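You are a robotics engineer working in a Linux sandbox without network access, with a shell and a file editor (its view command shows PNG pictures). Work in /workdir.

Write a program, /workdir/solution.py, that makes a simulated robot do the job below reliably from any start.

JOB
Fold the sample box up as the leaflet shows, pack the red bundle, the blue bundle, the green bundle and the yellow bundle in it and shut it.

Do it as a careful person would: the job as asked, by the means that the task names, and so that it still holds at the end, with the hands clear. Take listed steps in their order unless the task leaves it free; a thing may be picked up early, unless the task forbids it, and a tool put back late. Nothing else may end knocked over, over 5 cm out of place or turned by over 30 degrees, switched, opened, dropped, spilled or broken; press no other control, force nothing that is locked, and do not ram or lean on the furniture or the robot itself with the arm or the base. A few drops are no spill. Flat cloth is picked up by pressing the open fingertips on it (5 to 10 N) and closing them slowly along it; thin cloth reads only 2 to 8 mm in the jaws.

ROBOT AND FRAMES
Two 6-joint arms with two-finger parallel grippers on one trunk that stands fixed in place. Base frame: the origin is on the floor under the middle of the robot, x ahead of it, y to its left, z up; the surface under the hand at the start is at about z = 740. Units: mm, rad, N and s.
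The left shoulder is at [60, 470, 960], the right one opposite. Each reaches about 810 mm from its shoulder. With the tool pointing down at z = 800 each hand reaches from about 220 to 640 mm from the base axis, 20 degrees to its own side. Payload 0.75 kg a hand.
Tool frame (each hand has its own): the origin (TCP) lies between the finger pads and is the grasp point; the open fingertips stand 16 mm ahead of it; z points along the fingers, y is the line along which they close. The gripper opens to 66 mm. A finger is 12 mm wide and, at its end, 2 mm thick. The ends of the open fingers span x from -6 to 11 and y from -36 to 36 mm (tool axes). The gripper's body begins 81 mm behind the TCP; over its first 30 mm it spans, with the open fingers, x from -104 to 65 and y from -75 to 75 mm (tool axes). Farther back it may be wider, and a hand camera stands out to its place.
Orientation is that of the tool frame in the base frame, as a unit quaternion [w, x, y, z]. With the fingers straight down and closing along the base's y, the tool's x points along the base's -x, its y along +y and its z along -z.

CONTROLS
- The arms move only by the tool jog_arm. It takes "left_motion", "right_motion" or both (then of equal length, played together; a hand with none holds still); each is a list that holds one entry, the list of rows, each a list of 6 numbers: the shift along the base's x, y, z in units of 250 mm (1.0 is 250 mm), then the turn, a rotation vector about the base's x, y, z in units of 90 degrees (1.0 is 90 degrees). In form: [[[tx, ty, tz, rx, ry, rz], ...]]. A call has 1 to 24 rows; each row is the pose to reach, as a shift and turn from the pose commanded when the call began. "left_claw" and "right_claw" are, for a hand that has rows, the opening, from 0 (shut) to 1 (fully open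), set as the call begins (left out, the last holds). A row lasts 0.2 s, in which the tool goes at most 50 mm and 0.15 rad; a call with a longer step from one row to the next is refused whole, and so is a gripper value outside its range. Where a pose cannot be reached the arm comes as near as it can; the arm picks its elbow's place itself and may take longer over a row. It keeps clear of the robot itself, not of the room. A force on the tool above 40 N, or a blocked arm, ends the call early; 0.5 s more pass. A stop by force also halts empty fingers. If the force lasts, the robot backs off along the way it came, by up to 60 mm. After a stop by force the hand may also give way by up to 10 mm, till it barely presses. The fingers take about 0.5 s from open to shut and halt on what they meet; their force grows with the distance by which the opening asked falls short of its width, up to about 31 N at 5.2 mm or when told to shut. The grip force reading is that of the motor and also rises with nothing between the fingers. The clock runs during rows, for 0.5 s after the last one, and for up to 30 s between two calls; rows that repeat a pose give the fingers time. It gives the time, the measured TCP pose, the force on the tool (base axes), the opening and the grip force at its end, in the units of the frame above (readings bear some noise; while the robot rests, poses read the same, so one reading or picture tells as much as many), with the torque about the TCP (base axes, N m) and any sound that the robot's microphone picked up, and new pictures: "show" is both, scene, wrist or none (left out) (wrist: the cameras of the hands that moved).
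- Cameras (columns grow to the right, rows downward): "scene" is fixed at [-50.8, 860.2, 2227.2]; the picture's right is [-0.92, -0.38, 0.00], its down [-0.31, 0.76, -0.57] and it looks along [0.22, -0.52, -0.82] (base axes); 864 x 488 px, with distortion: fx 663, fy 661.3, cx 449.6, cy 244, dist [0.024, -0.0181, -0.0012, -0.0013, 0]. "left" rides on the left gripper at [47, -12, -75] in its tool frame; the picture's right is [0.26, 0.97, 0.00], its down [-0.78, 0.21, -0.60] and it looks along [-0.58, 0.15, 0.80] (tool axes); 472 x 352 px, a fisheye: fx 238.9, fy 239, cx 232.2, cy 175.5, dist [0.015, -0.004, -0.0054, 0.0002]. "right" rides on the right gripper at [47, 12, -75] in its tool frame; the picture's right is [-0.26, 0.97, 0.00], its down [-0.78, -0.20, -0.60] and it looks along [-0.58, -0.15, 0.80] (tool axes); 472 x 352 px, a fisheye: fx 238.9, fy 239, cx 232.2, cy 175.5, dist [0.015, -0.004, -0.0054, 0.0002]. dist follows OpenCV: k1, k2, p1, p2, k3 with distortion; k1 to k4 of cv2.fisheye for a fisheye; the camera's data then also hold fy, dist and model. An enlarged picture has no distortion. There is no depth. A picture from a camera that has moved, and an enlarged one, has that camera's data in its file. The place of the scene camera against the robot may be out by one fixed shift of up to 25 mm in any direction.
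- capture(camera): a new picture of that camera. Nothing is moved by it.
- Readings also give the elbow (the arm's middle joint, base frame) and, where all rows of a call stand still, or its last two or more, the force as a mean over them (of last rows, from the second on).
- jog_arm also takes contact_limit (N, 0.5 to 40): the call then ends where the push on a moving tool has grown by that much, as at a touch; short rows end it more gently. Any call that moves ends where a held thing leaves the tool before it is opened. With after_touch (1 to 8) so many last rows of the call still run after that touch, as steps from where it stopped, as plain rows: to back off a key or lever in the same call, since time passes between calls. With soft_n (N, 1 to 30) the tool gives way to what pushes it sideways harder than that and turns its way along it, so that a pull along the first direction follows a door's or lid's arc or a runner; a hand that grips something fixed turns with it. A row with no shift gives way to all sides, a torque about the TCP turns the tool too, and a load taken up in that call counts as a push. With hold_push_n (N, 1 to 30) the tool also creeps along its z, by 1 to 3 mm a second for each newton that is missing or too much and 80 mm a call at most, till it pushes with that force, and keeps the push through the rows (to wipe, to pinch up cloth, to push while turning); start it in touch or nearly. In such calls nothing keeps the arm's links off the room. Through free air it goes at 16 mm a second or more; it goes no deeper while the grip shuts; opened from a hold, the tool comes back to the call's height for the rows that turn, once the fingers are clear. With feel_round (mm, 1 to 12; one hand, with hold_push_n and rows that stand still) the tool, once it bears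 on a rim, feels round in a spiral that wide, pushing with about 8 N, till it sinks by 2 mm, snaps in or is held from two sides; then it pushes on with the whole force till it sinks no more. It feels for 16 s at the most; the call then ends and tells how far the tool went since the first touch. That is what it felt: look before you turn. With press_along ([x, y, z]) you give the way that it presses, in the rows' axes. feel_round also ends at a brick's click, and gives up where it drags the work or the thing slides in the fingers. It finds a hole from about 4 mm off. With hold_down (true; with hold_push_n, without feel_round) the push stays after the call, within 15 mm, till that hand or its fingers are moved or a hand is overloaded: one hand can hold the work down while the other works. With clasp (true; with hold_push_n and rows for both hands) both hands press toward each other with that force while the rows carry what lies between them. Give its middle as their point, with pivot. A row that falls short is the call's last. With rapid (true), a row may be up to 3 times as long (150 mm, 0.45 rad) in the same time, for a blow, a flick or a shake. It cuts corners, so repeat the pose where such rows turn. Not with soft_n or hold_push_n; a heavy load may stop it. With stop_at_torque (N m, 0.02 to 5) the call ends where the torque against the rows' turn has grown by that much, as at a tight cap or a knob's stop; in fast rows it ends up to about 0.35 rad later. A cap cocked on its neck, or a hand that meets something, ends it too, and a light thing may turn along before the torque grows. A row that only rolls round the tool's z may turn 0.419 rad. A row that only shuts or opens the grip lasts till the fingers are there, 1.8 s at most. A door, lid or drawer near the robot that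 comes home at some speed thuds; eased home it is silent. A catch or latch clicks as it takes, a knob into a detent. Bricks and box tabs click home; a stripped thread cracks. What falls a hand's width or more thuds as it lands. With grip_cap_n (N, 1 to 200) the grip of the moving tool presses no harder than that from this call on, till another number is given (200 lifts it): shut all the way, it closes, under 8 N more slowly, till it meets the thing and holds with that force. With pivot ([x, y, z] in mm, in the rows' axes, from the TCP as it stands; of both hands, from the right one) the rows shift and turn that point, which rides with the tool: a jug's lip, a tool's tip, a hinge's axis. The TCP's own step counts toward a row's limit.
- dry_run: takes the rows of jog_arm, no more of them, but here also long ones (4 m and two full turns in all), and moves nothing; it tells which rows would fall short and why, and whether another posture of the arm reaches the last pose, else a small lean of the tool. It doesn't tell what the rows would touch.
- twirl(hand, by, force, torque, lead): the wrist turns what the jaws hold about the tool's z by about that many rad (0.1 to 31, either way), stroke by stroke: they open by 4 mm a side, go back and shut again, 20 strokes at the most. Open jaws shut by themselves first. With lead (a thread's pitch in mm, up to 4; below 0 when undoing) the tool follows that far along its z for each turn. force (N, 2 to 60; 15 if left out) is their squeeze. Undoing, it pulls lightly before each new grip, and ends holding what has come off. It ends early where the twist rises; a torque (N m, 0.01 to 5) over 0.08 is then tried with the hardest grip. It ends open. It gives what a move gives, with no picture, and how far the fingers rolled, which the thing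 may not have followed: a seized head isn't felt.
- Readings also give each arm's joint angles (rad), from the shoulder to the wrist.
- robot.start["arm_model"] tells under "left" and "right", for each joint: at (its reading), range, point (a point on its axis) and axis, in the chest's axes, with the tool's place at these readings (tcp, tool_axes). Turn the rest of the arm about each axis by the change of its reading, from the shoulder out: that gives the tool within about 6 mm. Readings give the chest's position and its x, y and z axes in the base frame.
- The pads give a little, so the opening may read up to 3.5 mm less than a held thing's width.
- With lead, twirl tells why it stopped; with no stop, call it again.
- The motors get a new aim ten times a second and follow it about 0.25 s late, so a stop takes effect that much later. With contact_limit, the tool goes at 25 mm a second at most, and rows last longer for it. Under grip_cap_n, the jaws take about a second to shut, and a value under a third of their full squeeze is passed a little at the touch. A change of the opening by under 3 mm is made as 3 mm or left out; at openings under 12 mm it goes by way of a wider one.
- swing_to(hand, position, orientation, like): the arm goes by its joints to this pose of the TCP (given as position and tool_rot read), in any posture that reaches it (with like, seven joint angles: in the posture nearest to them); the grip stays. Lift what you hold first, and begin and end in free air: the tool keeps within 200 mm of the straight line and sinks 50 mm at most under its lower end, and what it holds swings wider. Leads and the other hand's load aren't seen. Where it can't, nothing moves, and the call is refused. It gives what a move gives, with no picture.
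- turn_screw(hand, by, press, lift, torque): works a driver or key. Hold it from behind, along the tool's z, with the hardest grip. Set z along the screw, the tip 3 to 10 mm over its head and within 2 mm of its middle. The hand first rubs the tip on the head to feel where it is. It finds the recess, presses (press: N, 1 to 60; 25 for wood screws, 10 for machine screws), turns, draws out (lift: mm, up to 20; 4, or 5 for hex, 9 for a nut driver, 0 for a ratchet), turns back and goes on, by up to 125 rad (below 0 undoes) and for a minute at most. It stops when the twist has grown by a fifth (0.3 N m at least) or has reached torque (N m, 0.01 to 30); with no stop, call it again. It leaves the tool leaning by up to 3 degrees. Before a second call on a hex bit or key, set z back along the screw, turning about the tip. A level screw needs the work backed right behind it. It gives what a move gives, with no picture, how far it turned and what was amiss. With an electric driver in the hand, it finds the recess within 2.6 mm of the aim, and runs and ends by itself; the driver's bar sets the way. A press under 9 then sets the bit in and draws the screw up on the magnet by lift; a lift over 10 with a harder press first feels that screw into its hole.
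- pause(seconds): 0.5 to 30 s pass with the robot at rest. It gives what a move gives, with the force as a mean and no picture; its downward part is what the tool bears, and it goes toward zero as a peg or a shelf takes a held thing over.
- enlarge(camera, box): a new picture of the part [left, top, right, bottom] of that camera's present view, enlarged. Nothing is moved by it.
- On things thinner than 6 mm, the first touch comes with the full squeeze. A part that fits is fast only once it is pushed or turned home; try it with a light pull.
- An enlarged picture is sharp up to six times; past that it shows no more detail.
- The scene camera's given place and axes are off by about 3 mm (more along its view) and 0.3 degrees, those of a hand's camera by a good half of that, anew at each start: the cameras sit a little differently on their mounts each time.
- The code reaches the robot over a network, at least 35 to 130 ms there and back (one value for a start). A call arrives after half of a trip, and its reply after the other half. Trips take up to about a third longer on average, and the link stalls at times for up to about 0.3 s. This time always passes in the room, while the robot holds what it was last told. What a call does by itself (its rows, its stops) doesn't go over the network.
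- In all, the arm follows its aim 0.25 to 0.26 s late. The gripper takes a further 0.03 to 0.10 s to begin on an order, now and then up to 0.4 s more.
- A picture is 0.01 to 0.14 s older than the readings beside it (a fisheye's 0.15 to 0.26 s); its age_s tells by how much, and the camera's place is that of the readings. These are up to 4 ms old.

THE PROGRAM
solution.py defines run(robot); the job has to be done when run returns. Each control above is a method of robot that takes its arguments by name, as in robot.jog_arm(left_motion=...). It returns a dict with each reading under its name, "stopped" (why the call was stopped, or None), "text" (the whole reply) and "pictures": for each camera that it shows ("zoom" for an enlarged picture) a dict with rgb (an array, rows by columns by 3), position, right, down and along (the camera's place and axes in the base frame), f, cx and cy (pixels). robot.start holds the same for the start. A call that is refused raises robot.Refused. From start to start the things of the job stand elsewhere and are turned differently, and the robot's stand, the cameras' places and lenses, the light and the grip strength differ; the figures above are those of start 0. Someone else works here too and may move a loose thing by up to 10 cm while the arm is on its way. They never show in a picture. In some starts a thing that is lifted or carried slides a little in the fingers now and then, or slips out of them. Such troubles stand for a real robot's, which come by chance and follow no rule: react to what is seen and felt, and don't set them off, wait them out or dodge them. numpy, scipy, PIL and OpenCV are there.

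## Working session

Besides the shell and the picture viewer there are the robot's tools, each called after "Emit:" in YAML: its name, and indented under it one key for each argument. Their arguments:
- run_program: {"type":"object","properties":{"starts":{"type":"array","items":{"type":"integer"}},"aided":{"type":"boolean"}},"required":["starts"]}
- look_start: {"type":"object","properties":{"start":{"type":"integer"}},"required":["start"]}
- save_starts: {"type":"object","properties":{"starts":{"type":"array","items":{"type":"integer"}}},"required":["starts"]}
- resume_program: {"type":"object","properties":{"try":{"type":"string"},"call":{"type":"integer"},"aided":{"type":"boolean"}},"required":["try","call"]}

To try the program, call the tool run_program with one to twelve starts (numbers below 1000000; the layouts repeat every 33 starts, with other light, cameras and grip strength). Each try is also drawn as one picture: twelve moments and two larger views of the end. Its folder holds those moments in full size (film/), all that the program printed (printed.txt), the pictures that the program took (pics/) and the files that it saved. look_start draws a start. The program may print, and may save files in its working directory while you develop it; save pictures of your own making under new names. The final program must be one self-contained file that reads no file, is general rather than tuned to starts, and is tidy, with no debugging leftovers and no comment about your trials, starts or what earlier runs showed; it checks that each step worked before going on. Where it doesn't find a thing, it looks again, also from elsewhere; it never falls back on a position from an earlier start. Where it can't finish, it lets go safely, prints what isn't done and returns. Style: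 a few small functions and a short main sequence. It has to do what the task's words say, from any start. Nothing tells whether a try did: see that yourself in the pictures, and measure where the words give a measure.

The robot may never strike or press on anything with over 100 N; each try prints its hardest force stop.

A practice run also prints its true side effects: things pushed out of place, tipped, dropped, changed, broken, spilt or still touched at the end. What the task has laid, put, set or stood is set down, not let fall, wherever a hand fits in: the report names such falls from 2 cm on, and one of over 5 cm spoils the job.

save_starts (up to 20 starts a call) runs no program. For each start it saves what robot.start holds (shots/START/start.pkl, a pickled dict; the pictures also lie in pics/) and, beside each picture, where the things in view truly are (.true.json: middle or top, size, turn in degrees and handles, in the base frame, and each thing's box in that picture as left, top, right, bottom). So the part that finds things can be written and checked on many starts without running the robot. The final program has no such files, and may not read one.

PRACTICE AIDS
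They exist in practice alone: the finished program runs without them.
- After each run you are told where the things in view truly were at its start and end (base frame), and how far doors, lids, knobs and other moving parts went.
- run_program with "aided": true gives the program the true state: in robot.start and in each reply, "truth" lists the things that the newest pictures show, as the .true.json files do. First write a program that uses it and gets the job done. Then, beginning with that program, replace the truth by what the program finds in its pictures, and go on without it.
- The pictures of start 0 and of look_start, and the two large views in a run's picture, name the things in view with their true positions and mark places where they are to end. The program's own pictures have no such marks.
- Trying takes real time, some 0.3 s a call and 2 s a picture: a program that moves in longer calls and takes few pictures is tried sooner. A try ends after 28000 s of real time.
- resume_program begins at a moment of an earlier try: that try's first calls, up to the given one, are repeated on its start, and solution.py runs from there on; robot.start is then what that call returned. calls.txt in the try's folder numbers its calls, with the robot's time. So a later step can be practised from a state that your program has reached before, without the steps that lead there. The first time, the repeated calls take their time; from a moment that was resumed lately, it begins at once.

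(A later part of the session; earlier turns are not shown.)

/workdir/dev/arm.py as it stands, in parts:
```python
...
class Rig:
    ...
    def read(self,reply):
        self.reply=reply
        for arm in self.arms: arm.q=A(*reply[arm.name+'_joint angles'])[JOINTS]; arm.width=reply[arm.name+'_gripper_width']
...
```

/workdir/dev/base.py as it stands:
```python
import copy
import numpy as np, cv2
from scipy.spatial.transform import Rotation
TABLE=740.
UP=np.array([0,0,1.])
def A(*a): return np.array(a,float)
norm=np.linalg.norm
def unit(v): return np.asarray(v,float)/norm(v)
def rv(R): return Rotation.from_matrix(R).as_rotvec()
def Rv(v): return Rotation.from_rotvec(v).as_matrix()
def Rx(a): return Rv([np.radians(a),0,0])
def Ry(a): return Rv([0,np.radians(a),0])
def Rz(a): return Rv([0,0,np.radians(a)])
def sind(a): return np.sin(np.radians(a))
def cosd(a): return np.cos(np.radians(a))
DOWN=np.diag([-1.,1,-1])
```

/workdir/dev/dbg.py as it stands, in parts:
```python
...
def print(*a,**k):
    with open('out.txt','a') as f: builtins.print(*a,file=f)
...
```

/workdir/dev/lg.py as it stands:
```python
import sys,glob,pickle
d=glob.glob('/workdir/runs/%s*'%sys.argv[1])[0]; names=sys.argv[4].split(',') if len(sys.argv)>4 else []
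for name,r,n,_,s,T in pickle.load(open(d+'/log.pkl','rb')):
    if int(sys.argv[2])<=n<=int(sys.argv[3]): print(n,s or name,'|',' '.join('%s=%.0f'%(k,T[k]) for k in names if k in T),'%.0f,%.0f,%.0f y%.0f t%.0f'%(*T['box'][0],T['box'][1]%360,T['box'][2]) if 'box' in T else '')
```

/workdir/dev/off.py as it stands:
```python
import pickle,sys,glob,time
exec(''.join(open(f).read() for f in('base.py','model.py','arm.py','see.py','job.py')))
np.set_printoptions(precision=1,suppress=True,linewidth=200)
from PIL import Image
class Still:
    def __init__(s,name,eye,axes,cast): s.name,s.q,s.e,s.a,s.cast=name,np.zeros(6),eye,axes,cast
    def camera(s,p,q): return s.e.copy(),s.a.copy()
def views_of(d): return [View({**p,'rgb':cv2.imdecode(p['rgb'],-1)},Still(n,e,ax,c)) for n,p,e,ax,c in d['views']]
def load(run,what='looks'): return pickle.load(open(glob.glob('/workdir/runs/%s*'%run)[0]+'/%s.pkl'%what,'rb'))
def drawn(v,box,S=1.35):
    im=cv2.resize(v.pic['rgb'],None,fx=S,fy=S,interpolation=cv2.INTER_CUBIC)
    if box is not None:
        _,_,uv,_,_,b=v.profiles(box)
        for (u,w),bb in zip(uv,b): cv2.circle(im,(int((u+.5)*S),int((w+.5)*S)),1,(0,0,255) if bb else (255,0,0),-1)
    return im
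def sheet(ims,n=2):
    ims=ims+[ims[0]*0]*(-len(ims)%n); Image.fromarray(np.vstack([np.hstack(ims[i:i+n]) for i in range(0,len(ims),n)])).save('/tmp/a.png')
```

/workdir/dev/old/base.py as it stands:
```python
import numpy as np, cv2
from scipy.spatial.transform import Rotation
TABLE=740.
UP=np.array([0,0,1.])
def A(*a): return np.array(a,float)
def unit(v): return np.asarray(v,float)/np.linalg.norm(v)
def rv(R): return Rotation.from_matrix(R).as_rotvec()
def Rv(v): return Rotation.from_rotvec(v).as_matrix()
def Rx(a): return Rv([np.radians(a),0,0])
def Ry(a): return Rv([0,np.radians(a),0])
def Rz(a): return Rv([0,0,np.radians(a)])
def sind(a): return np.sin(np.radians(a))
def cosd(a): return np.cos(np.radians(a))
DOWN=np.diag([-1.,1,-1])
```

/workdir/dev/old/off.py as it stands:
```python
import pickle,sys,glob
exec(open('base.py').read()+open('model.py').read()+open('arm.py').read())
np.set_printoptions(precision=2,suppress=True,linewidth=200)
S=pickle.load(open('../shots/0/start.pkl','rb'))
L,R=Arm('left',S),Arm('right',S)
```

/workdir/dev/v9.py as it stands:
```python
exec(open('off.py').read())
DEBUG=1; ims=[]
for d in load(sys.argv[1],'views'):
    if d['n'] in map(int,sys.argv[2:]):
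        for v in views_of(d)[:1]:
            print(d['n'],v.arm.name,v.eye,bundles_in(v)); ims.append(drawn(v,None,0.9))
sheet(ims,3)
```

Emit:
run_program:
  starts: [33,35,37,41,43,61]
  aided: true

```text
start 33: the program ran to its end; ended at 1123 s after 520 calls; force stops 0; side effects: none; picture: runs/065_start33/film.png
truly, at the start (base frame, mm): sample box middle [393.0, -12.0, 741.0], turned -179.0 degrees; bundle middle [324.0, 312.0, 752.0], turned -68.0 degrees; sample box inside top [393.0, -14.0, 743.0], turned -179.0 degrees; bundle middle [404.0, 286.0, 752.0], turned 99.0 degrees; bundle middle [435.0, -564.0, 752.0], turned 33.0 degrees; bundle middle [312.0, -465.0, 752.0], turned -85.0 degrees; sample box lid middle [398.0, -240.0, 741.0], turned to 0.0 degrees (shut 90.0, open 0.0); sample box lid flap middle [401.0, -346.0, 741.0], turned to 0.0 degrees (shut 90.0, open 0.0); sample box right lid wing middle [287.0, -246.0, 741.0], turned to 0.0 degrees (shut 90.0, open 0.0); sample box left lid wing middle [509.0, -240.0, 741.0], turned to 0.0 degrees (shut 90.0, open 0.0); sample box front wall middle [390.0, 104.0, 741.0], turned to -0.0 degrees (shut 90.0, open 0.0); sample box wall top middle [389.0, 132.0, 741.0], turned to -0.0 degrees (shut 90.0, open 0.0); sample box right front ear middle [269.0, 102.0, 741.0], turned to -0.0 degrees (shut 90.0, open 0.0); sample box inner wall middle [388.0, 159.0, 741.0], turned to 0.0 degrees (shut 90.0, open 0.0); sample box back wall middle [395.0, -129.0, 741.0], turned to -0.0 degrees (shut 90.0, open 0.0); sample box right side middle [271.0, -15.0, 741.0], turned to 0.0 degrees (shut 90.0, open 0.0)
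truly, at the end (base frame, mm): sample box wall top middle [388.0, 130.0, 790.0], turned to 90.9 degrees (shut 90.0, open 0.0); sample box front wall middle [388.0, 134.0, 766.0], turned to 89.5 degrees (shut 90.0, open 0.0); sample box inner wall middle [388.0, 127.0, 766.0], turned to 89.6 degrees (shut 90.0, open 0.0); sample box lid flap middle [388.0, 122.0, 766.0], turned to 84.3 degrees (shut 90.0, open 0.0); sample box back wall middle [392.0, -51.0, 766.0], turned to 87.5 degrees (shut 90.0, open 0.0); sample box lid middle [390.0, 35.0, 788.0], turned to 94.0 degrees (shut 90.0, open 0.0); sample box right lid wing middle [298.0, 35.0, 769.0], turned to 89.1 degrees (shut 90.0, open 0.0); sample box right side middle [293.0, 40.0, 766.0], turned to 90.0 degrees (shut 90.0, open 0.0); sample box left side middle [486.0, 44.0, 766.0], turned to 90.7 degrees (shut 90.0, open 0.0); leaflet middle [723.0, -91.0, 873.0], turned -102.0 degrees
truly, parts that move: sample box lid turns from 90 (shut) to 0 (open) degrees: 0 at the start, -0.8 to 94 on the way, 94 at the end; sample box lid flap turns from 90 (shut) to 0 (open) degrees: 0 at the start, 0 to 113.1 on the way, 84.3 at the end; sample box right lid wing turns from 90 (shut) to 0 (open) degrees: 0 at the start, 0 to 154.9 on the way, 89.1 at the end; sample box left lid wing turns from 90 (shut) to 0 (open) degrees: 0 at the start, 0 to 165.4 on the way, 95.9 at the end; sample box front wall turns from 90 (shut) to 0 (open) degrees: -0 at the start, -0.1 to 90.6 on the way, 89.5 at the end; sample box wall top turns from 90 (shut) to 0 (open) degrees: -0 at the start, -0.3 to 97.8 on the way, 90.9 at the end; sample box right front ear turns from 90 (shut) to 0 (open) degrees: -0 at the start, -56.2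 to 152.4 on the way, 89.6 at the end; sample box inner wall turns from 90 (shut) to 0 (open) degrees: 0 at the start, 0 to 109.4 on the way, 89.6 at the end

start 35: the program ran to its end; ended at 957 s after 447 calls; force stops 0; side effects: none; picture: runs/065_start35/film.png
truly, at the start (base frame, mm): sample box middle [477.0, 54.0, 741.0], turned -179.0 degrees; bundle middle [660.0, 412.0, 752.0], turned 175.0 degrees; sample box inside top [477.0, 53.0, 743.0], turned -179.0 degrees; bundle middle [290.0, 342.0, 752.0], turned -76.0 degrees; bundle middle [394.0, -442.0, 752.0], turned 27.0 degrees; bundle middle [669.0, -281.0, 752.0], turned -84.0 degrees; sample box right lid wing middle [369.0, -178.0, 741.0], turned to 0.0 degrees (shut 90.0, open 0.0); sample box right back ear middle [358.0, -63.0, 741.0], turned to 0.0 degrees (shut 90.0, open 0.0); sample box right front ear middle [354.0, 170.0, 741.0], turned to -0.0 degrees (shut 90.0, open 0.0); sample box lid middle [480.0, -173.0, 741.0], turned to 0.0 degrees (shut 90.0, open 0.0); sample box back wall middle [479.0, -62.0, 741.0], turned to -0.0 degrees (shut 90.0, open 0.0); sample box wall top middle [475.0, 199.0, 741.0], turned to -0.0 degrees (shut 90.0, open 0.0); sample box inner wall middle [474.0, 226.0, 741.0], turned to 0.0 degrees (shut 90.0, open 0.0); sample box front wall middle [475.0, 171.0, 741.0], turned to -0.0 degrees (shut 90.0, open 0.0); sample box right side middle [356.0, 53.0, 741.0], turned to 0.0 degrees (shut 90.0, open 0.0); sample box lid flap middle [482.0, -279.0, 741.0], turned to 0.0 degrees (shut 90.0, open 0.0)
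truly, at the end (base frame, mm): sample box wall top middle [396.0, 108.0, 791.0], turned to 89.6 degrees (shut 90.0, open 0.0); sample box lid flap middle [396.0, 101.0, 770.0], turned to 90.4 degrees (shut 90.0, open 0.0); sample box front wall middle [396.0, 111.0, 766.0], turned to 89.4 degrees (shut 90.0, open 0.0); sample box back wall middle [400.0, -72.0, 766.0], turned to 90.2 degrees (shut 90.0, open 0.0); sample box left lid wing middle [508.0, 21.0, 797.0], turned to -19.4 degrees (shut 90.0, open 0.0); sample box lid middle [398.0, 15.0, 791.0], turned to 89.8 degrees (shut 90.0, open 0.0); sample box right lid wing middle [306.0, 16.0, 771.0], turned to 89.4 degrees (shut 90.0, open 0.0); sample box right side middle [302.0, 17.0, 766.0], turned to 89.9 degrees (shut 90.0, open 0.0); leaflet middle [762.0, -7.0, 873.0], turned -83.0 degrees
truly, parts that move: sample box right lid wing turns from 90 (shut) to 0 (open) degrees: 0 at the start, 0 to 156.3 on the way, 89.4 at the end; sample box right back ear turns from 90 (shut) to 0 (open) degrees: 0 at the start, -55 to 163.2 on the way, 93.2 at the end; sample box right front ear turns from 90 (shut) to 0 (open) degrees: -0 at the start, -55.1 to 148.4 on the way, 89.6 at the end; sample box lid turns from 90 (shut) to 0 (open) degrees: 0 at the start, -0.9 to 89.8 on the way, 89.8 at the end; sample box back wall turns from 90 (shut) to 0 (open) degrees: -0 at the start, -0 to 90.8 on the way, 90.2 at the end; sample box wall top turns from 90 (shut) to 0 (open) degrees: -0 at the start, -0.9 to 97.1 on the way, 89.6 at the end; sample box inner wall turns from 90 (shut) to 0 (open) degrees: 0 at the start, 0 to 110 on the way, 89.5 at the end; sample box front wall turns from 90 (shut) to 0 (open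) degrees: -0 at the start, -0.2 to 90.5 on the way, 89.4 at the end

start 37: the program ran to its end; ended at 1133 s after 532 calls; force stops 0; side effects: none; picture: runs/065_start37/film.png
truly, at the start (base frame, mm): sample box middle [410.0, 162.0, 741.0], turned 156.0 degrees; bundle middle [595.0, 420.0, 752.0], turned -121.0 degrees; sample box inside top [409.0, 160.0, 743.0], turned 156.0 degrees; bundle middle [295.0, 424.0, 752.0], turned -57.0 degrees; bundle middle [361.0, -431.0, 752.0], turned 127.0 degrees; bundle middle [642.0, -205.0, 752.0], turned -9.0 degrees; sample box right front ear middle [347.0, 318.0, 741.0], turned to -0.0 degrees (shut 90.0, open 0.0); sample box inner wall middle [479.0, 318.0, 741.0], turned to 0.0 degrees (shut 90.0, open 0.0); sample box wall top middle [468.0, 293.0, 741.0], turned to -0.0 degrees (shut 90.0, open 0.0); sample box front wall middle [457.0, 268.0, 741.0], turned to -0.0 degrees (shut 90.0, open 0.0); sample box right side middle [299.0, 210.0, 741.0], turned to 0.0 degrees (shut 90.0, open 0.0); sample box lid middle [318.0, -46.0, 741.0], turned to 0.0 degrees (shut 90.0, open 0.0); sample box lid flap middle [275.0, -144.0, 741.0], turned to 0.0 degrees (shut 90.0, open 0.0); sample box left front ear middle [568.0, 220.0, 741.0], turned to -0.0 degrees (shut 90.0, open 0.0); sample box right lid wing middle [215.0, -4.0, 741.0], turned to 0.0 degrees (shut 90.0, open 0.0); sample box left lid wing middle [418.0, -94.0, 741.0], turned to 0.0 degrees (shut 90.0, open 0.0)
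truly, at the end (base frame, mm): sample box middle [429.0, 186.0, 741.0], turned 178.0 degrees; bundle middle [468.0, 200.0, 755.0], turned 179.0 degrees; sample box inside top [429.0, 185.0, 743.0], turned 178.0 degrees; bundle middle [391.0, 217.0, 755.0], turned -2.0 degrees; bundle middle [472.0, 148.0, 755.0], turned 176.0 degrees; bundle middle [384.0, 163.0, 755.0], turned 177.0 degrees; sample box lid flap middle [425.0, 87.0, 967.0], turned to 24.5 degrees (shut 90.0, open 0.0); sample box lid middle [425.0, 69.0, 864.0], turned to 47.9 degrees (shut 90.0, open 0.0); sample box right lid wing middle [332.0, 92.0, 865.0], turned to 86.0 degrees (shut 90.0, open 0.0); sample box left lid wing middle [518.0, 85.0, 865.0], turned to 86.7 degrees (shut 90.0, open 0.0); sample box wall top middle [432.0, 275.0, 791.0], turned to 89.3 degrees (shut 90.0, open 0.0); sample box front wall middle [432.0, 278.0, 766.0], turned to 89.4 degrees (shut 90.0, open 0.0); sample box left side middle [526.0, 183.0, 766.0], turned to 89.4 degrees (shut 90.0, open 0.0); sample box right side middle [332.0, 190.0, 766.0], turned to 89.8 degrees (shut 90.0, open 0.0); sample box left back ear middle [495.0, 95.0, 766.0], turned to 88.6 degrees (shut 90.0, open 0.0); sample box back wall middle [425.0, 78.0, 760.0], turned to 47.2 degrees (shut 90.0, open 0.0)
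truly, parts that move: sample box right front ear turns from 90 (shut) to 0 (open) degrees: -0 at the start, -70.6 to 153.4 on the way, 89.6 at the end; sample box inner wall turns from 90 (shut) to 0 (open) degrees: 0 at the start, 0 to 109.9 on the way, 89.9 at the end; sample box wall top turns from 90 (shut) to 0 (open) degrees: -0 at the start, -0.3 to 97.7 on the way, 89.3 at the end; sample box front wall turns from 90 (shut) to 0 (open) degrees: -0 at the start, -0.1 to 90.6 on the way, 89.4 at the end; sample box right side turns from 90 (shut) to 0 (open) degrees: 0 at the start, 0 to 158.4 on the way, 89.8 at the end; sample box lid turns from 90 (shut) to 0 (open) degrees: 0 at the start, -2 to 88.6 on the way, 47.9 at the end; sample box lid flap turns from 90 (shut) to 0 (open) degrees: 0 at the start, 0 to 107.8 on the way, 24.5 at the end; sample box left front ear turns from 90 (shut) to 0 (open) degrees: -0 at the start, -75.3 to 148.9 on the way, 89.6 at the end

start 41: the program ran to its end; ended at 981 s after 446 calls; force stops 0; side effects: none; picture: runs/065_start41/film.png
truly, at the start (base frame, mm): sample box middle [354.0, 4.0, 741.0], turned -180.0 degrees; bundle middle [542.0, 299.0, 752.0], turned -88.0 degrees; sample box inside top [354.0, 2.0, 743.0], turned -180.0 degrees; bundle middle [383.0, 293.0, 752.0], turned 22.0 degrees; bundle middle [337.0, -398.0, 752.0], turned 170.0 degrees; bundle middle [403.0, -533.0, 752.0], turned -92.0 degrees; sample box back wall middle [355.0, -113.0, 741.0], turned to -0.0 degrees (shut 90.0, open 0.0); sample box right side middle [233.0, 3.0, 741.0], turned to 0.0 degrees (shut 90.0, open 0.0); sample box lid middle [356.0, -224.0, 741.0], turned to 0.0 degrees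 (shut 90.0, open 0.0); sample box right front ear middle [232.0, 120.0, 741.0], turned to -0.0 degrees (shut 90.0, open 0.0); sample box right back ear middle [234.0, -113.0, 741.0], turned to 0.0 degrees (shut 90.0, open 0.0); sample box right lid wing middle [245.0, -228.0, 741.0], turned to 0.0 degrees (shut 90.0, open 0.0); sample box front wall middle [354.0, 120.0, 741.0], turned to -0.0 degrees (shut 90.0, open 0.0); sample box wall top middle [353.0, 148.0, 741.0], turned to -0.0 degrees (shut 90.0, open 0.0); sample box inner wall middle [353.0, 175.0, 741.0], turned to 0.0 degrees (shut 90.0, open 0.0); sample box left lid wing middle [467.0, -226.0, 741.0], turned to 0.0 degrees (shut 90.0, open 0.0)
truly, at the end (base frame, mm): sample box wall top middle [378.0, 117.0, 791.0], turned to 90.0 degrees (shut 90.0, open 0.0); sample box lid flap middle [379.0, 109.0, 770.0], turned to 87.0 degrees (shut 90.0, open 0.0); sample box front wall middle [378.0, 120.0, 766.0], turned to 89.4 degrees (shut 90.0, open 0.0); sample box inner wall middle [379.0, 113.0, 766.0], turned to 89.2 degrees (shut 90.0, open 0.0); sample box back wall middle [384.0, -64.0, 766.0], turned to 87.4 degrees (shut 90.0, open 0.0); sample box lid middle [381.0, 21.0, 790.0], turned to 92.6 degrees (shut 90.0, open 0.0); sample box right lid wing middle [289.0, 22.0, 771.0], turned to 89.8 degrees (shut 90.0, open 0.0); sample box right side middle [285.0, 25.0, 766.0], turned to 89.9 degrees (shut 90.0, open 0.0); sample box left side middle [478.0, 32.0, 766.0], turned to 90.0 degrees (shut 90.0, open 0.0); leaflet middle [752.0, -25.0, 873.0], turned -106.0 degrees
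truly, parts that move: sample box back wall turns from 90 (shut) to 0 (open) degrees: -0 at the start, -0.1 to 90.6 on the way, 87.4 at the end; sample box right side turns from 90 (shut) to 0 (open) degrees: 0 at the start, 0 to 153.6 on the way, 89.9 at the end; sample box lid turns from 90 (shut) to 0 (open) degrees: 0 at the start, -0.9 to 92.6 on the way, 92.6 at the end; sample box right front ear turns from 90 (shut) to 0 (open) degrees: -0 at the start, -54.7 to 147.9 on the way, 89.6 at the end; sample box right back ear turns from 90 (shut) to 0 (open) degrees: 0 at the start, -54.7 to 161.6 on the way, 89.4 at the end; sample box right lid wing turns from 90 (shut) to 0 (open) degrees: 0 at the start, 0 to 156.2 on the way, 89.8 at the end; sample box front wall turns from 90 (shut) to 0 (open) degrees: -0 at the start, -0.1 to 90.5 on the way, 89.4 at the end; sample box wall top turns from 90 (shut) to 0 (open) degrees: -0 at the start, -0.3 to 96.9 on the way, 90 at the end

start 43: the program ran to its end; ended at 1046 s after 470 calls; force stops 0; side effects: none; picture: runs/065_start43/film.png
truly, at the start (base frame, mm): sample box middle [443.0, 116.0, 741.0], turned -179.0 degrees; bundle middle [328.0, 359.0, 752.0], turned 4.0 degrees; sample box inside top [443.0, 114.0, 743.0], turned -179.0 degrees; bundle middle [439.0, 422.0, 752.0], turned 55.0 degrees; bundle middle [312.0, -268.0, 752.0], turned -19.0 degrees; bundle middle [539.0, -316.0, 752.0], turned 130.0 degrees; sample box right lid wing middle [338.0, -117.0, 741.0], turned to 0.0 degrees (shut 90.0, open 0.0); sample box right back ear middle [325.0, -3.0, 741.0], turned to 0.0 degrees (shut 90.0, open 0.0); sample box lid middle [449.0, -111.0, 741.0], turned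 to 0.0 degrees (shut 90.0, open 0.0); sample box back wall middle [446.0, 0.0, 741.0], turned to -0.0 degrees (shut 90.0, open 0.0); sample box right front ear middle [320.0, 231.0, 741.0], turned to -0.0 degrees (shut 90.0, open 0.0); sample box wall top middle [440.0, 260.0, 741.0], turned to -0.0 degrees (shut 90.0, open 0.0); sample box inner wall middle [439.0, 288.0, 741.0], turned to 0.0 degrees (shut 90.0, open 0.0); sample box lid flap middle [452.0, -218.0, 741.0], turned to 0.0 degrees (shut 90.0, open 0.0); sample box front wall middle [441.0, 232.0, 741.0], turned to -0.0 degrees (shut 90.0, open 0.0); sample box right side middle [322.0, 113.0, 741.0], turned to 0.0 degrees (shut 90.0, open 0.0)
truly, at the end (base frame, mm): sample box middle [397.0, 12.0, 741.0], turned 179.0 degrees; bundle middle [441.0, 43.0, 755.0], turned -1.0 degrees; sample box inside top [397.0, 10.0, 743.0], turned 179.0 degrees; bundle middle [502.0, 410.0, 762.0], turned 79.0 degrees; bundle middle [276.0, -407.0, 752.0], turned 3.0 degrees; sample box left lid wing middle [484.0, -187.0, 833.0], turned to 95.6 degrees (shut 90.0, open 0.0); sample box lid flap middle [393.0, -265.0, 882.0], turned to 60.9 degrees (shut 90.0, open 0.0); sample box lid middle [394.0, -193.0, 816.0], turned to -1.0 degrees (shut 90.0, open 0.0); sample box wall top middle [398.0, 100.0, 791.0], turned to 89.8 degrees (shut 90.0, open 0.0); sample box right lid wing middle [302.0, -184.0, 833.0], turned to 89.3 degrees (shut 90.0, open 0.0); sample box left back ear middle [464.0, -77.0, 766.0], turned to 91.4 degrees (shut 90.0, open 0.0); sample box front wall middle [398.0, 104.0, 766.0], turned to 89.4 degrees (shut 90.0, open 0.0); sample box inner wall middle [398.0, 97.0, 766.0], turned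 to 89.3 degrees (shut 90.0, open 0.0); sample box back wall middle [395.0, -100.0, 755.0], turned to 33.7 degrees (shut 90.0, open 0.0); sample box right back ear middle [326.0, -73.0, 766.0], turned to 94.3 degrees (shut 90.0, open 0.0); sample box right side middle [300.0, 13.0, 766.0], turned to 89.9 degrees (shut 90.0, open 0.0)
truly, parts that move: sample box right lid wing turns from 90 (shut) to 0 (open) degrees: 0 at the start, 0 to 156.2 on the way, 89.3 at the end; sample box right back ear turns from 90 (shut) to 0 (open) degrees: 0 at the start, -49 to 165.4 on the way, 94.3 at the end; sample box lid turns from 90 (shut) to 0 (open) degrees: 0 at the start, -1 to 10.1 on the way, -1 at the end; sample box back wall turns from 90 (shut) to 0 (open) degrees: -0 at the start, -0 to 90.7 on the way, 33.7 at the end; sample box right front ear turns from 90 (shut) to 0 (open) degrees: -0 at the start, -49.1 to 151 on the way, 89.6 at the end; sample box wall top turns from 90 (shut) to 0 (open) degrees: -0 at the start, -0.1 to 97.4 on the way, 89.8 at the end; sample box inner wall turns from 90 (shut) to 0 (open) degrees: 0 at the start, 0 to 110.1 on the way, 89.3 at the end; sample box lid flap turns from 90 (shut) to 0 (open) degrees: 0 at the start, 0 to 115.1 on the way, 60.9 at the end

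start 61: the program ran to its end; ended at 1067 s after 470 calls; force stops 0; side effects: none; picture: runs/065_start61/film.png
truly, at the start (base frame, mm): sample box middle [409.0, -71.0, 741.0], turned 31.0 degrees; bundle middle [633.0, 291.0, 752.0], turned 128.0 degrees; sample box inside top [408.0, -69.0, 743.0], turned 31.0 degrees; bundle middle [427.0, 497.0, 752.0], turned 52.0 degrees; bundle middle [392.0, -345.0, 752.0], turned -71.0 degrees; bundle middle [620.0, -361.0, 752.0], turned -169.0 degrees; sample box left front ear middle [365.0, -234.0, 741.0], turned to -0.0 degrees (shut 90.0, open 0.0); sample box left side middle [305.0, -133.0, 741.0], turned to 0.0 degrees (shut 90.0, open 0.0); sample box front wall middle [468.0, -171.0, 741.0], turned to -0.0 degrees (shut 90.0, open 0.0); sample box wall top middle [483.0, -195.0, 741.0], turned to -0.0 degrees (shut 90.0, open 0.0); sample box inner wall middle [497.0, -218.0, 741.0], turned to -0.0 degrees (shut 90.0, open 0.0); sample box lid middle [293.0, 125.0, 741.0], turned to -0.0 degrees (shut 90.0, open 0.0); sample box back wall middle [350.0, 29.0, 741.0], turned to -0.0 degrees (shut 90.0, open 0.0); sample box right lid wing middle [387.0, 184.0, 741.0], turned to 0.0 degrees (shut 90.0, open 0.0); sample box left back ear middle [246.0, -33.0, 741.0], turned to 0.0 degrees (shut 90.0, open 0.0); sample box right back ear middle [454.0, 90.0, 741.0], turned to 0.0 degrees (shut 90.0, open 0.0)
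truly, at the end (base frame, mm): sample box inside top [389.0, -22.0, 743.0], turned 0.0 degrees; sample box wall top middle [389.0, -112.0, 791.0], turned to 89.7 degrees (shut 90.0, open 0.0); sample box front wall middle [389.0, -116.0, 766.0], turned to 89.4 degrees (shut 90.0, open 0.0); sample box inner wall middle [389.0, -108.0, 766.0], turned to 89.5 degrees (shut 90.0, open 0.0); sample box lid flap middle [389.0, -104.0, 767.0], turned to 86.2 degrees (shut 90.0, open 0.0); sample box back wall middle [389.0, 69.0, 766.0], turned to 87.5 degrees (shut 90.0, open 0.0); sample box lid middle [389.0, -17.0, 789.0], turned to 93.5 degrees (shut 90.0, open 0.0); sample box right side middle [485.0, -24.0, 766.0], turned to 90.1 degrees (shut 90.0, open 0.0); sample box left side middle [293.0, -24.0, 766.0], turned to 91.4 degrees (shut 90.0, open 0.0); leaflet middle [782.0, 13.0, 873.0], turned -92.0 degrees
truly, parts that move: sample box left front ear turns from 90 (shut) to 0 (open) degrees: -0 at the start, -57.8 to 154.4 on the way, 89.6 at the end; sample box left side turns from 90 (shut) to 0 (open) degrees: 0 at the start, 0 to 154.5 on the way, 91.4 at the end; sample box front wall turns from 90 (shut) to 0 (open) degrees: -0 at the start, -0.1 to 90.5 on the way, 89.4 at the end; sample box wall top turns from 90 (shut) to 0 (open) degrees: -0 at the start, -0.2 to 97.4 on the way, 89.7 at the end; sample box inner wall turns from 90 (shut) to 0 (open) degrees: -0 at the start, -0 to 109.9 on the way, 89.5 at the end; sample box lid turns from 90 (shut) to 0 (open) degrees: -0 at the start, -0.9 to 93.5 on the way, 93.5 at the end; sample box back wall turns from 90 (shut) to 0 (open) degrees: -0 at the start, -0 to 90.6 on the way, 87.5 at the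 end; sample box right lid wing turns from 90 (shut) to 0 (open) degrees: 0 at the start, 0 to 163.9 on the way, 95.3 at the end
```

```bash
cd /workdir/dev; cat > sm.sh <<'E'
#!/bin/bash
# retries, failures and big vision errors of a run
for d in /workdir/runs/$1*; do echo "## $(basename $d) $(tail -2 $d/out.txt | cut -c1-110 | tr '\n' ' ')"; grep -E "^[0-9]+ .* [1-9]$|^[a-z].*: |TILT|CLOSE|SOUND" $d/out.txt | grep -v "click, click\|moving the box to the far side station 1" | cut -c1-130 | tr '\n' ';'; echo; done
E
chmod +x sm.sh; ./sm.sh 065; awk '/== 6/{p=1} p' ../runs/065_start35/out.txt | grep -v "seen\|grip\|held" | cut -c1-150
```

```text
## 065_start33 DONE FW=90 WT=91 IW=90 BW=88 LD=94 FL=84 RS=90 RF=90 RB=90 LF=90 LB=90 390,42,741 y181 t0 wall 933 calls 520 t 1123 
442 shutting the lid 1;468 shutting the lid 2;494 shutting the lid 3;   CLOSE 495 0;
## 065_start35 DONE FW=89 WT=90 IW=90 BW=90 LD=90 FL=90 RF=90 LF=90 LB=92 LW=-19 398,20,741 y181 t0 wall 805 calls 447 t 957 
starting the creases: stopped in row 4 (left hand): the held thing left the tool; the commanded pose is now the measured one;
## 065_start37 FAILED the right arm cannot reach [ 458.  -55. 1032.] FW=89 WT=89 IW=90 LD=48 FL=24 RF=90 RW=86 LS=89 LF=90 LW wall 942 calls 532 t 1132 
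88 starting the creases 1;155 folding the sides up 1;348 folding the wings in 1;481 shutting the lid 1;507 shutting the lid 2;
## 065_start41 DONE FW=89 WT=90 IW=89 BW=87 LD=93 FL=87 RF=90 RB=89 LF=90 LB=89 381,29,741 y182 t0 wall 818 calls 446 t 981 
starting the creases: stopped in row 4 (right hand): the held thing left the tool; the commanded pose is now the measured one;
## 065_start43 FAILED packing the blue bundle FW=89 WT=90 IW=89 BW=34 LD=-1 FL=61 RF=90 RW=89 LB=91 LW=96 397,12,741 y179 t0 wall 828 calls 470 t 1046 
136 folding the sides up 1;packing the blue bundle: the blue bundle was missed;425 packing the blue bundle 1;packing the blue bundle: a bundle was not found;440 packing the blue bundle 2;packing the blue bundle: a bundle was not found;455 packing the blue bundle 3;packing the blue bundle: a bundle was not found;
## 065_start61 DONE FW=89 WT=90 IW=90 BW=88 LD=94 FL=86 RF=90 RB=90 LF=90 LB=89 389,-24,741 y0 t0 wall 877 calls 470 t 1066 
packing the blue bundle: the blue bundle was missed;378 packing the blue bundle 1;444 shutting the lid 1;
== 6 fold_lid_edges call 266 t 555
266 moving the box to the lid station 0
   look 274 401,146,179.1 d(-5.4,-1.0,-0.9)
274 folding the wings in 0
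   fold LW 16 166 90 6 LW=163 406,146,742 y180 t0
   look 291 403,144,178.8 d(-3.3,-2.0,-1.2) LW=95/95
291 folding the wings in 0
   fold RW 14 162 96 7 RW=156 409,147,742 y180 t0
   look 309 405,145,179.1 d(-4.2,-1.7,-0.9) RW=90/90
309 folding the flap in 0
   fold FL 19 113 140 4 FL=108 409,147,742 y180 t0
   look 324 406,144,179.3 d(-4.4,-2.5,-0.7) FL=65/61
== 7 raise_back call 324 t 663
324 moving the box to the packing station 0
   look 332 390,17,180.5 d(-5.8,-0.4,-0.5)
332 raising the back wall 0
   look 335 390,17,180.6 d(-6.3,-0.4,-0.4) RB=92/93 LB=82/89
335 folding the ears in 0
   look 353 391,15,181.0 d(-5.9,-0.4,-1.0) LB=89/92 LW=95/68
   look 366 393,14,181.0 d(-5.1,-0.0,-1.0) BW=37 LD=-5/-1 LW=94/68
== 8 pack call 366 t 756
366 packing the red bundle 0
   look 378 393,15,180.9 d(-5.2,0.6,-0.1) LW=94/68
378 packing the blue bundle 0
   look 389 392,17,180.8 d(-4.8,0.6,-0.2) LW=94/68
389 packing the green bundle 0
   look 402 392,17,180.8 d(-5.3,0.6,-0.2) LW=94/68
402 packing the yellow bundle 0
   look 420 392,17,180.8 d(-5.4,0.7,-0.2) LD=-7/-1 LW=94/68
== 9 shut call 420 t 902
420 shutting the lid 0
   look 447 393,20,180.9 d(-5.4,0.1,-0.1) BW=88/90 LD=87/90 LW=94/-19
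DONE FW=89 WT=90 IW=90 BW=90 LD=90 FL=90 RF=90 LF=90 LB=92 LW=-19 398,20,741 y181 t0
wall 805 calls 447 t 957
```

```bash
cd /workdir/dev && for s in 33 37 61; do echo "# $s"; awk '/== 9/{p=1} p' ../runs/065_start$s/out.txt | cut -c1-150; done; awk '/== 6/{p=1} /== 8/{p=0} p' ../runs/065_start37/out.txt | cut -c1-150; python3 lg.py 065_start37 464 478 BW,LD,FL,LW,RW | cut -c1-170
```

```text
# 33
== 9 shut call 415 t 902
415 shutting the lid 0
   look 442 393,22,179.9 d(4.5,0.7,-0.1) BW=85/88 LD=89/92
442 shutting the lid 1
   look 468 394,27,180.1 d(3.9,1.3,0.1) BW=85/88 LD=89/94
468 shutting the lid 2
   look 494 394,34,180.6 d(3.9,1.0,-0.4) BW=85/88 LD=89/94
494 shutting the lid 3
   CLOSE 495 0
   look 520 394,42,181.1 d(3.8,0.5,0.1) BW=85/88 LD=89/94
DONE FW=90 WT=91 IW=90 BW=88 LD=94 FL=84 RS=90 RF=90 RB=90 LF=90 LB=90 390,42,741 y181 t0
wall 933 calls 520 t 1123
# 37
== 9 shut call 454 t 972
454 shutting the lid 0
   look 481 399,9,179.5 d(-10.7,-1.4,-0.5) BW=54/50 LD=49/52 FL=58/27 LF=83/90
481 shutting the lid 1
   look 507 408,97,178.6 d(-11.0,-3.0,0.6) BW=51 LD=47/48 FL=57/26 LF=84/90
507 shutting the lid 2
FAILED the right arm cannot reach [ 458.  -55. 1032.] FW=89 WT=89 IW=90 LD=48 FL=24 RF=90 RW=86 LS=89 LF=90 LW=87 429,186,741 y178 t0
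wall 942 calls 532 t 1132
# 61
== 9 shut call 417 t 951
417 shutting the lid 0
   look 444 392,-17,360.0 d(2.9,2.0,-0.0) BW=86/87 LD=88/93 FL=64/87
444 shutting the lid 1
   look 470 392,-22,0.0 d(3.0,2.0,0.0) BW=87/88 LD=87/94 FL=60/86
DONE FW=89 WT=90 IW=90 BW=88 LD=94 FL=86 RF=90 RB=90 LF=90 LB=89 389,-24,741 y0 t0
wall 877 calls 470 t 1066
== 6 fold_lid_edges call 305 t 630
305 moving the box to the lid station 0
   look 313 400,146,179.8 d(-10.5,0.8,-0.2) LD=-6/-0
313 folding the wings in 0
   fold LW 17 167 81 6 LW=162 410,145,742 y180 t0
   look 330 400,144,179.8 d(-9.6,-0.9,-0.2) LW=94/94
330 folding the wings in 0
   fold RW 15 159 105 7 RW=145 415,145,742 y180 t0
   look 348 405,145,179.6 d(-9.7,0.3,-0.4) RW=83/84
348 folding the wings in 1
   fold RW 83 172 133 3 RW=162 415,145,742 y180 t0
   look 362 406,146,179.5 d(-9.2,0.5,-0.5) RW=95/96
362 folding the flap in 0
   fold FL 18 114 145 4 FL=108 415,145,742 y180 t0
   look 377 406,144,179.8 d(-9.6,-1.0,-0.2) FL=66/62
== 7 raise_back call 377 t 765
377 moving the box to the packing station 0
   look 385 391,16,180.3 d(-8.8,0.9,0.3)
385 raising the back wall 0
   look 388 391,16,180.3 d(-9.3,0.9,0.3) RB=93/93 LB=84/88
   look 401 390,14,179.7 d(-10.9,1.7,-0.3) BW=39 LD=-8/-1
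464 l 2.0,-105.6,117.2 e 2.0,-1.8,-0.1 F 6,-5,2 w30   | LD=66 FL=61 LW=91 RW=90 400,17,741 y180 t0
465 l 2.3,-91.3,97.5 e 2.3,-1.3,-2.7 F 6,-6,5 w30   | LD=66 FL=66 LW=91 RW=90 400,17,741 y180 t0
466 r -0.7,109.5,42.2 e -0.7,-0.5,0.2 F 6,4,4 w50   | BW=90 LD=67 FL=65 400,16,741 y180 t0
467 r 0.9,92.1,41.3 e 0.9,-0.9,-0.7 F 6,5,5 w50   | BW=90 LD=67 FL=65 400,16,741 y180 t0
468 l 1.0,-89.4,90.1 e 1.0,-3.1,-2.2 F 8,-8,6 w30  r 0.3,92.3,39.5 e 0.3,-0.7,-2.5 F 6,7,5 w50   | BW=90 LD=69 FL=71 401,16,741 y180 t0
469 l -3.2,-87.2,84.9 e -3.2,-5.8,-0.9 F 7,-12,7 w30  r -3.3,95.1,39.4 e -3.3,2.1,-2.6 F 1,6,3 w50   | BW=85 LD=75 FL=69 404,16,741 y179 t0
470 l -6.6,-84.6,80.9 e -6.6,-6.8,-0.6 F 6,-15,8 w29  r -5.6,98.2,38.2 e -5.6,5.2,-3.8 F 2,11,1 w50   | BW=86 LD=77 FL=68 408,13,741 y179 t0
471 l -9.8,-83.5,79.9 e -9.8,-8.4,1.9 F 7,-21,8 w29  r -6.8,99.1,37.9 e -6.8,6.1,-4.1 F -2,11,2 w50   | BW=86 LD=77 FL=68 410,11,741 y179 t0
472 l -10.3,-83.2,77.6 e -10.3,-8.8,2.6 F 7,-20,11 w29  r -7.2,99.8,37.1 e -7.2,6.8,-4.9 F 3,15,2 w50   | BW=86 LD=78 FL=67 411,11,742 y179 t0
473 l -11.6,-81.7,77.1 e -11.6,-6.8,4.9 F -2,-15,9 w29  r -7.7,101.3,36.5 e -7.7,8.3,-5.5 F 4,15,2 w50   | BW=86 LD=79 FL=67 412,10,744 y179 t1
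474 l -12.8,-84.3,69.0 e -12.8,-8.8,2.7 F -2,-13,8 w29  r -7.7,101.3,36.5 e -7.7,8.3,-5.5 F 3,16,2 w50   | BW=86 LD=81 FL=64 412,9,742 y179 t1
475 l -11.4,-86.1,63.1 e -11.4,-10.2,2.6 F -5,-12,7 w29  r -7.7,101.3,36.5 e -7.7,8.3,-5.5 F 3,15,2 w50   | BW=86 LD=82 FL=62 412,9,742 y179 t0
476 l -11.5,-87.2,56.9 e -11.5,-11.1,0.9 F -3,-13,8 w29  r -7.3,101.1,36.7 e -7.3,8.1,-5.3 F 2,15,2 w50   | BW=86 LD=84 FL=62 412,9,742 y179 t0
477 l -5.6,-83.3,54.1 e -5.6,-3.4,2.0 F 4,-8,16 w33  r -2.6,97.5,36.9 e -2.6,4.5,-5.1 F -0,5,0 w50   | BW=90 LD=89 FL=4 410,11,741 y179 t0
478 l 1.0,-81.8,126.1 e 1.0,-1.9,-3.9 F -1,-0,-6 w34  r 2.5,130.6,127.2 e 2.5,0.6,-2.8 F -4,-4,-5 w50   | BW=84 LD=70 FL=27 RW=90 410,10,741 y180 t0
```

```bash
cd /workdir/dev && awk '/== 8/{p=1} p' ../runs/065_start43/out.txt | cut -c1-150 | head -16;  python3 lg.py 065_start43 412 420 | cut -c1-130; awk '/== 8/{p=1} p' ../runs/065_start61/out.txt | grep -A8 "packing the blue bundle 0" | cut -c1-150; python3 lg.py 065_start61 364 372 | cut -c1-130; grep -h "grip\|held" ../runs/065*/out.txt | tr -d '\n' | tr -s ' '
```

```text
== 8 pack call 401 t 845
   seen 
401 packing the red bundle 0
   seen 
   seen  r 320,363,3(-8,4,-1) b 429,419,51(-10,-3,-4)
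   grip 44.2
   held [-0.  -0.2 -0. ] 44.2
   look 413 392,17,178.9 d(-5.0,4.8,-0.1)
   seen  r 436,45,0(-5,2,1)
   seen  r 436,45,0(-5,2,1)
413 packing the blue bundle 0
   seen  r 436,45,0(-5,2,1)
   seen  b 432,425,55(-7,3,0)
   grip 0.0
packing the blue bundle: the blue bundle was missed
   look 425 392,17,178.9 d(-5.2,4.7,-0.1)
412 l -47.4,-144.5,233.3 e -0.1,1.4,-1.9 F -11,9,-0 w66  r 46.4,146.2,232.5 e -0.9,0.3,-2.7 F 6,8,-2 w66   |  397,12,741 y179 t0
413 l 53.1,-144.7,234.8 e 0.5,-0.6,-0.4 F -9,8,2 w66  r -52.8,144.1,233.8 e -0.2,0.0,-1.5 F 10,9,-3 w66   |  397,12,741 y179 t0
414 l -1.9,-314.5,143.5 e 27.7,88.2,43.5 F 0,0,2 w66  r 36.5,324.3,211.3 e -47.6,-94.2,11.3 F -8,-6,1 w66   |  397,12,741 y179 t0
415 l -27.4,-402.3,98.2 e 2.1,0.4,-1.8 F 3,-1,3 w66  r 85.3,418.1,199.9 e 1.2,-0.4,-0.1 F -4,-4,1 w66   |  397,12,741 y179 t0
416 l -36.4,-406.3,20.8 e -4.2,2.2,14.8 F 15,-0,34 w64   |  397,12,741 y179 t0
417 l -28.7,-408.9,2.7 e 3.5,-0.4,-3.3 F 2,-0,2 w0   |  397,12,741 y179 t0
418 l -29.1,-408.2,2.7 e -0.4,0.7,0.0 F -1,1,3 w30  r 85.6,418.2,200.2 e 0.0,0.0,0.0 F -3,-1,1 w66   |  397,12,741 y179 t0
419 l -25.6,-410.0,96.0 e 3.1,-1.1,-4.0 F 2,1,-6 w30  r 85.6,418.2,200.2 e 0.0,0.0,0.0 F -3,-2,-0 w66   |  397,12,741 y179 t0
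420 swing_to |  397,12,741 y179 t0
366 packing the blue bundle 0
   seen  r 434,19,0(3,-1,-1)
   seen  b 427,495,53(-0,-2,1)
   grip 0.0
packing the blue bundle: the blue bundle was missed
   look 378 392,-14,360.0 d(3.3,1.7,-0.0)
   seen  r 433,19,0(2,-1,-1)
378 packing the blue bundle 1
   seen  r 433,19,0(2,-1,-1)
364 l -52.3,35.0,198.0 e -0.4,-0.1,0.3 F 15,16,-5 w56  r 88.0,-385.8,200.4 e 1.7,-1.4,0.4 F -3,1,-1 w66   |  389,-16,741 y0 t0
365 l -48.2,144.2,229.5 e 0.7,-1.1,-3.3 F -13,-10,2 w66  r 49.4,-147.1,230.3 e 0.5,-1.7,-2.5 F 7,-7,-3 w66   |  389,-16,741 y0 t0
366 l 51.7,143.4,230.3 e 0.6,-1.3,-2.5 F -10,-8,2 w66  r -50.1,-144.8,229.9 e 1.0,-0.2,-2.9 F 11,-6,-3 w66   |  389,-16,741 y0 t0
367 l -3.5,383.3,164.3 e 27.9,-124.2,64.3 F -0,-1,2 w66  r 44.4,-304.6,210.8 e -48.2,80.8,10.8 F -8,4,1 w66   |  389,-16,741 y0 t0
368 l -32.7,507.0,99.5 e -1.3,-0.5,-0.5 F 7,-1,0 w66  r 93.3,-384.5,200.8 e 0.7,0.9,0.8 F -8,3,1 w66   |  389,-16,741 y0 t0
369 l -33.9,508.6,5.8 e 0.5,-1.3,-0.2 F -2,-0,4 w66   |  389,-16,741 y0 t0
370 l -30.1,508.6,3.1 e 4.3,-1.3,-2.9 F 2,-1,2 w0   |  389,-16,741 y0 t0
371 l -30.1,508.6,3.1 e 0.0,0.0,0.0 F 2,-0,2 w30  r 94.1,-385.3,200.5 e 0.0,0.0,0.0 F -6,2,-1 w66   |  389,-16,741 y0 t0
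372 l -28.9,509.2,98.2 e 1.2,0.6,-1.8 F 0,1,-5 w30  r 94.1,-385.3,200.5 e 0.0,0.0,0.0 F -5,1,0 w66   |  389,-16,741 y0 t0
 grip 44.2 held [-2.5 0.6 -0. ] 44.1 grip 44.1 held [-1.5 0.9 0. ] 44.1 grip 44.1 held [-3. 0.3 0. ] 44.1 grip 44.1 held [-3.6 -3. 0. ] 44.1 grip 44.2 held [ 2.6 -0.8 0. ] 44.2starting the creases: stopped in row 4 (left hand): the held thing left the tool; the commanded pose is now the measured one grip 44.2 held [ 1.2 1.3 -0. ] 44.2 grip 44.3 held [-5. 1.7 -0. ] 44.2 grip 44.2 held [-5.6 -2.5 0.2] 44.2 grip 44.2 held [ 0.8 -1.3 0. ] 44.2 grip 44.2 held [-2.2 0.8 -0. ] 44.2 grip 44.2 held [-2.9 0.9 -0. ] 44.2 grip 44.2 held [ 0.4 -2.6 -0.2] 44.2 grip 44.2 held [ 1.9 -0.9 0. ] 44.2 grip 44.0 held [-2.5 -1.3 0. ] 44.0 grip 44.0 held [-3. 1.8 -0. ] 44.0starting the creases: stopped in row 4 (right hand): the held thing left the tool; the commanded pose is now the measured one grip 44.2 held [-0.6 1.4 0. ] 44.2 grip 44.2 held [-2.8 1.6 0. ] 44.2 grip 44.0 held [-2.5 -2.9 -0.1] 44.0 grip 44.2 held [-2. -0.3 -0. ] 44.2 grip 44.2 held [-4.4 0.1 -0. ] 44.2 grip 44.2 held [-2.4 -0. 0. ] 44.2 grip 44.2 held [-0. -0.2 -0. ] 44.2 grip 0.0 grip 44.6 held [ 8.4 1.1 -0.6] 44.6 grip 0.0 grip 44.3 held [-1.6 0.2 -0. ] 44.3 grip 44.3 held [-1.9 -1.5 -0. ] 44.3 grip 44.3 held [-4.7 -0.1 0. ] 44.3
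```

```bash
cd /workdir/dev && python3 - <<'E'
import pickle
for s,a,b in((43,414,421),(61,367,372)):
    for l in pickle.load(open(f'/workdir/runs/065_start{s}/log.pkl','rb')):
        if a<=l[2]<=b: print(l[2],round(l[1]['t'],1),[(t['centre'],t['yaw']) for t in l[1].get('truth',[]) if t['name']=='bundle' and t['centre'][1]>330])
exec(open('off.py').read())
print([d['n'] for d in load('065_start43','views') if d['n']>413])
E
python3 v9.py 065_start43 427 428 429 430 431 432 | cut -c1-200
```

```text
414 885.9 [([439.0, 422.0, 752.0], 55.0)]
415 889.1 [([439.0, 422.0, 752.0], 55.0)]
416 891.0 [([499.0, 408.0, 752.0], 53.0)]
417 895.2 [([486.0, 420.0, 762.0], 62.0)]
418 896.6 [([502.0, 410.0, 762.0], 79.0)]
419 898.5 [([502.0, 410.0, 762.0], 79.0)]
420 899.3 [([502.0, 410.0, 762.0], 79.0)]
421 900.1 [([502.0, 410.0, 762.0], 79.0)]
367 815.0 [([427.0, 497.0, 752.0], 52.0)]
368 818.3 [([427.0, 497.0, 752.0], 52.0)]
369 820.0 [([373.0, 534.0, 752.0], 53.0)]
370 824.5 [([373.0, 534.0, 752.0], 53.0)]
371 825.9 [([373.0, 534.0, 752.0], 53.0)]
372 827.8 [([373.0, 534.0, 752.0], 53.0)]
[415, 427, 428, 429, 430, 431, 432, 433, 442, 443, 444, 445, 446, 447, 448, 457, 458, 459, 460, 461, 462, 463]
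yellow [276.1 770.7] [24.2 94.7] 0.75
427 left [415.6 377.4 930.9] {'yellow': array([276.1, 770.7, 133. , 450.1])}
428 left [ 241.3  352.8 1063.6] {}
red [435.8  47.9] [22.3 68.3] 0.98
429 left [ 429.   305.4 1030.7] {'red': array([435.8,  47.9, 178.2, 372.2])}
430 left [ 252.8  471.6 1032.6] {}
431 left [ 451.2  428.8 1029.9] {}
432 left [ 335.4  220.  1030.3] {}
```

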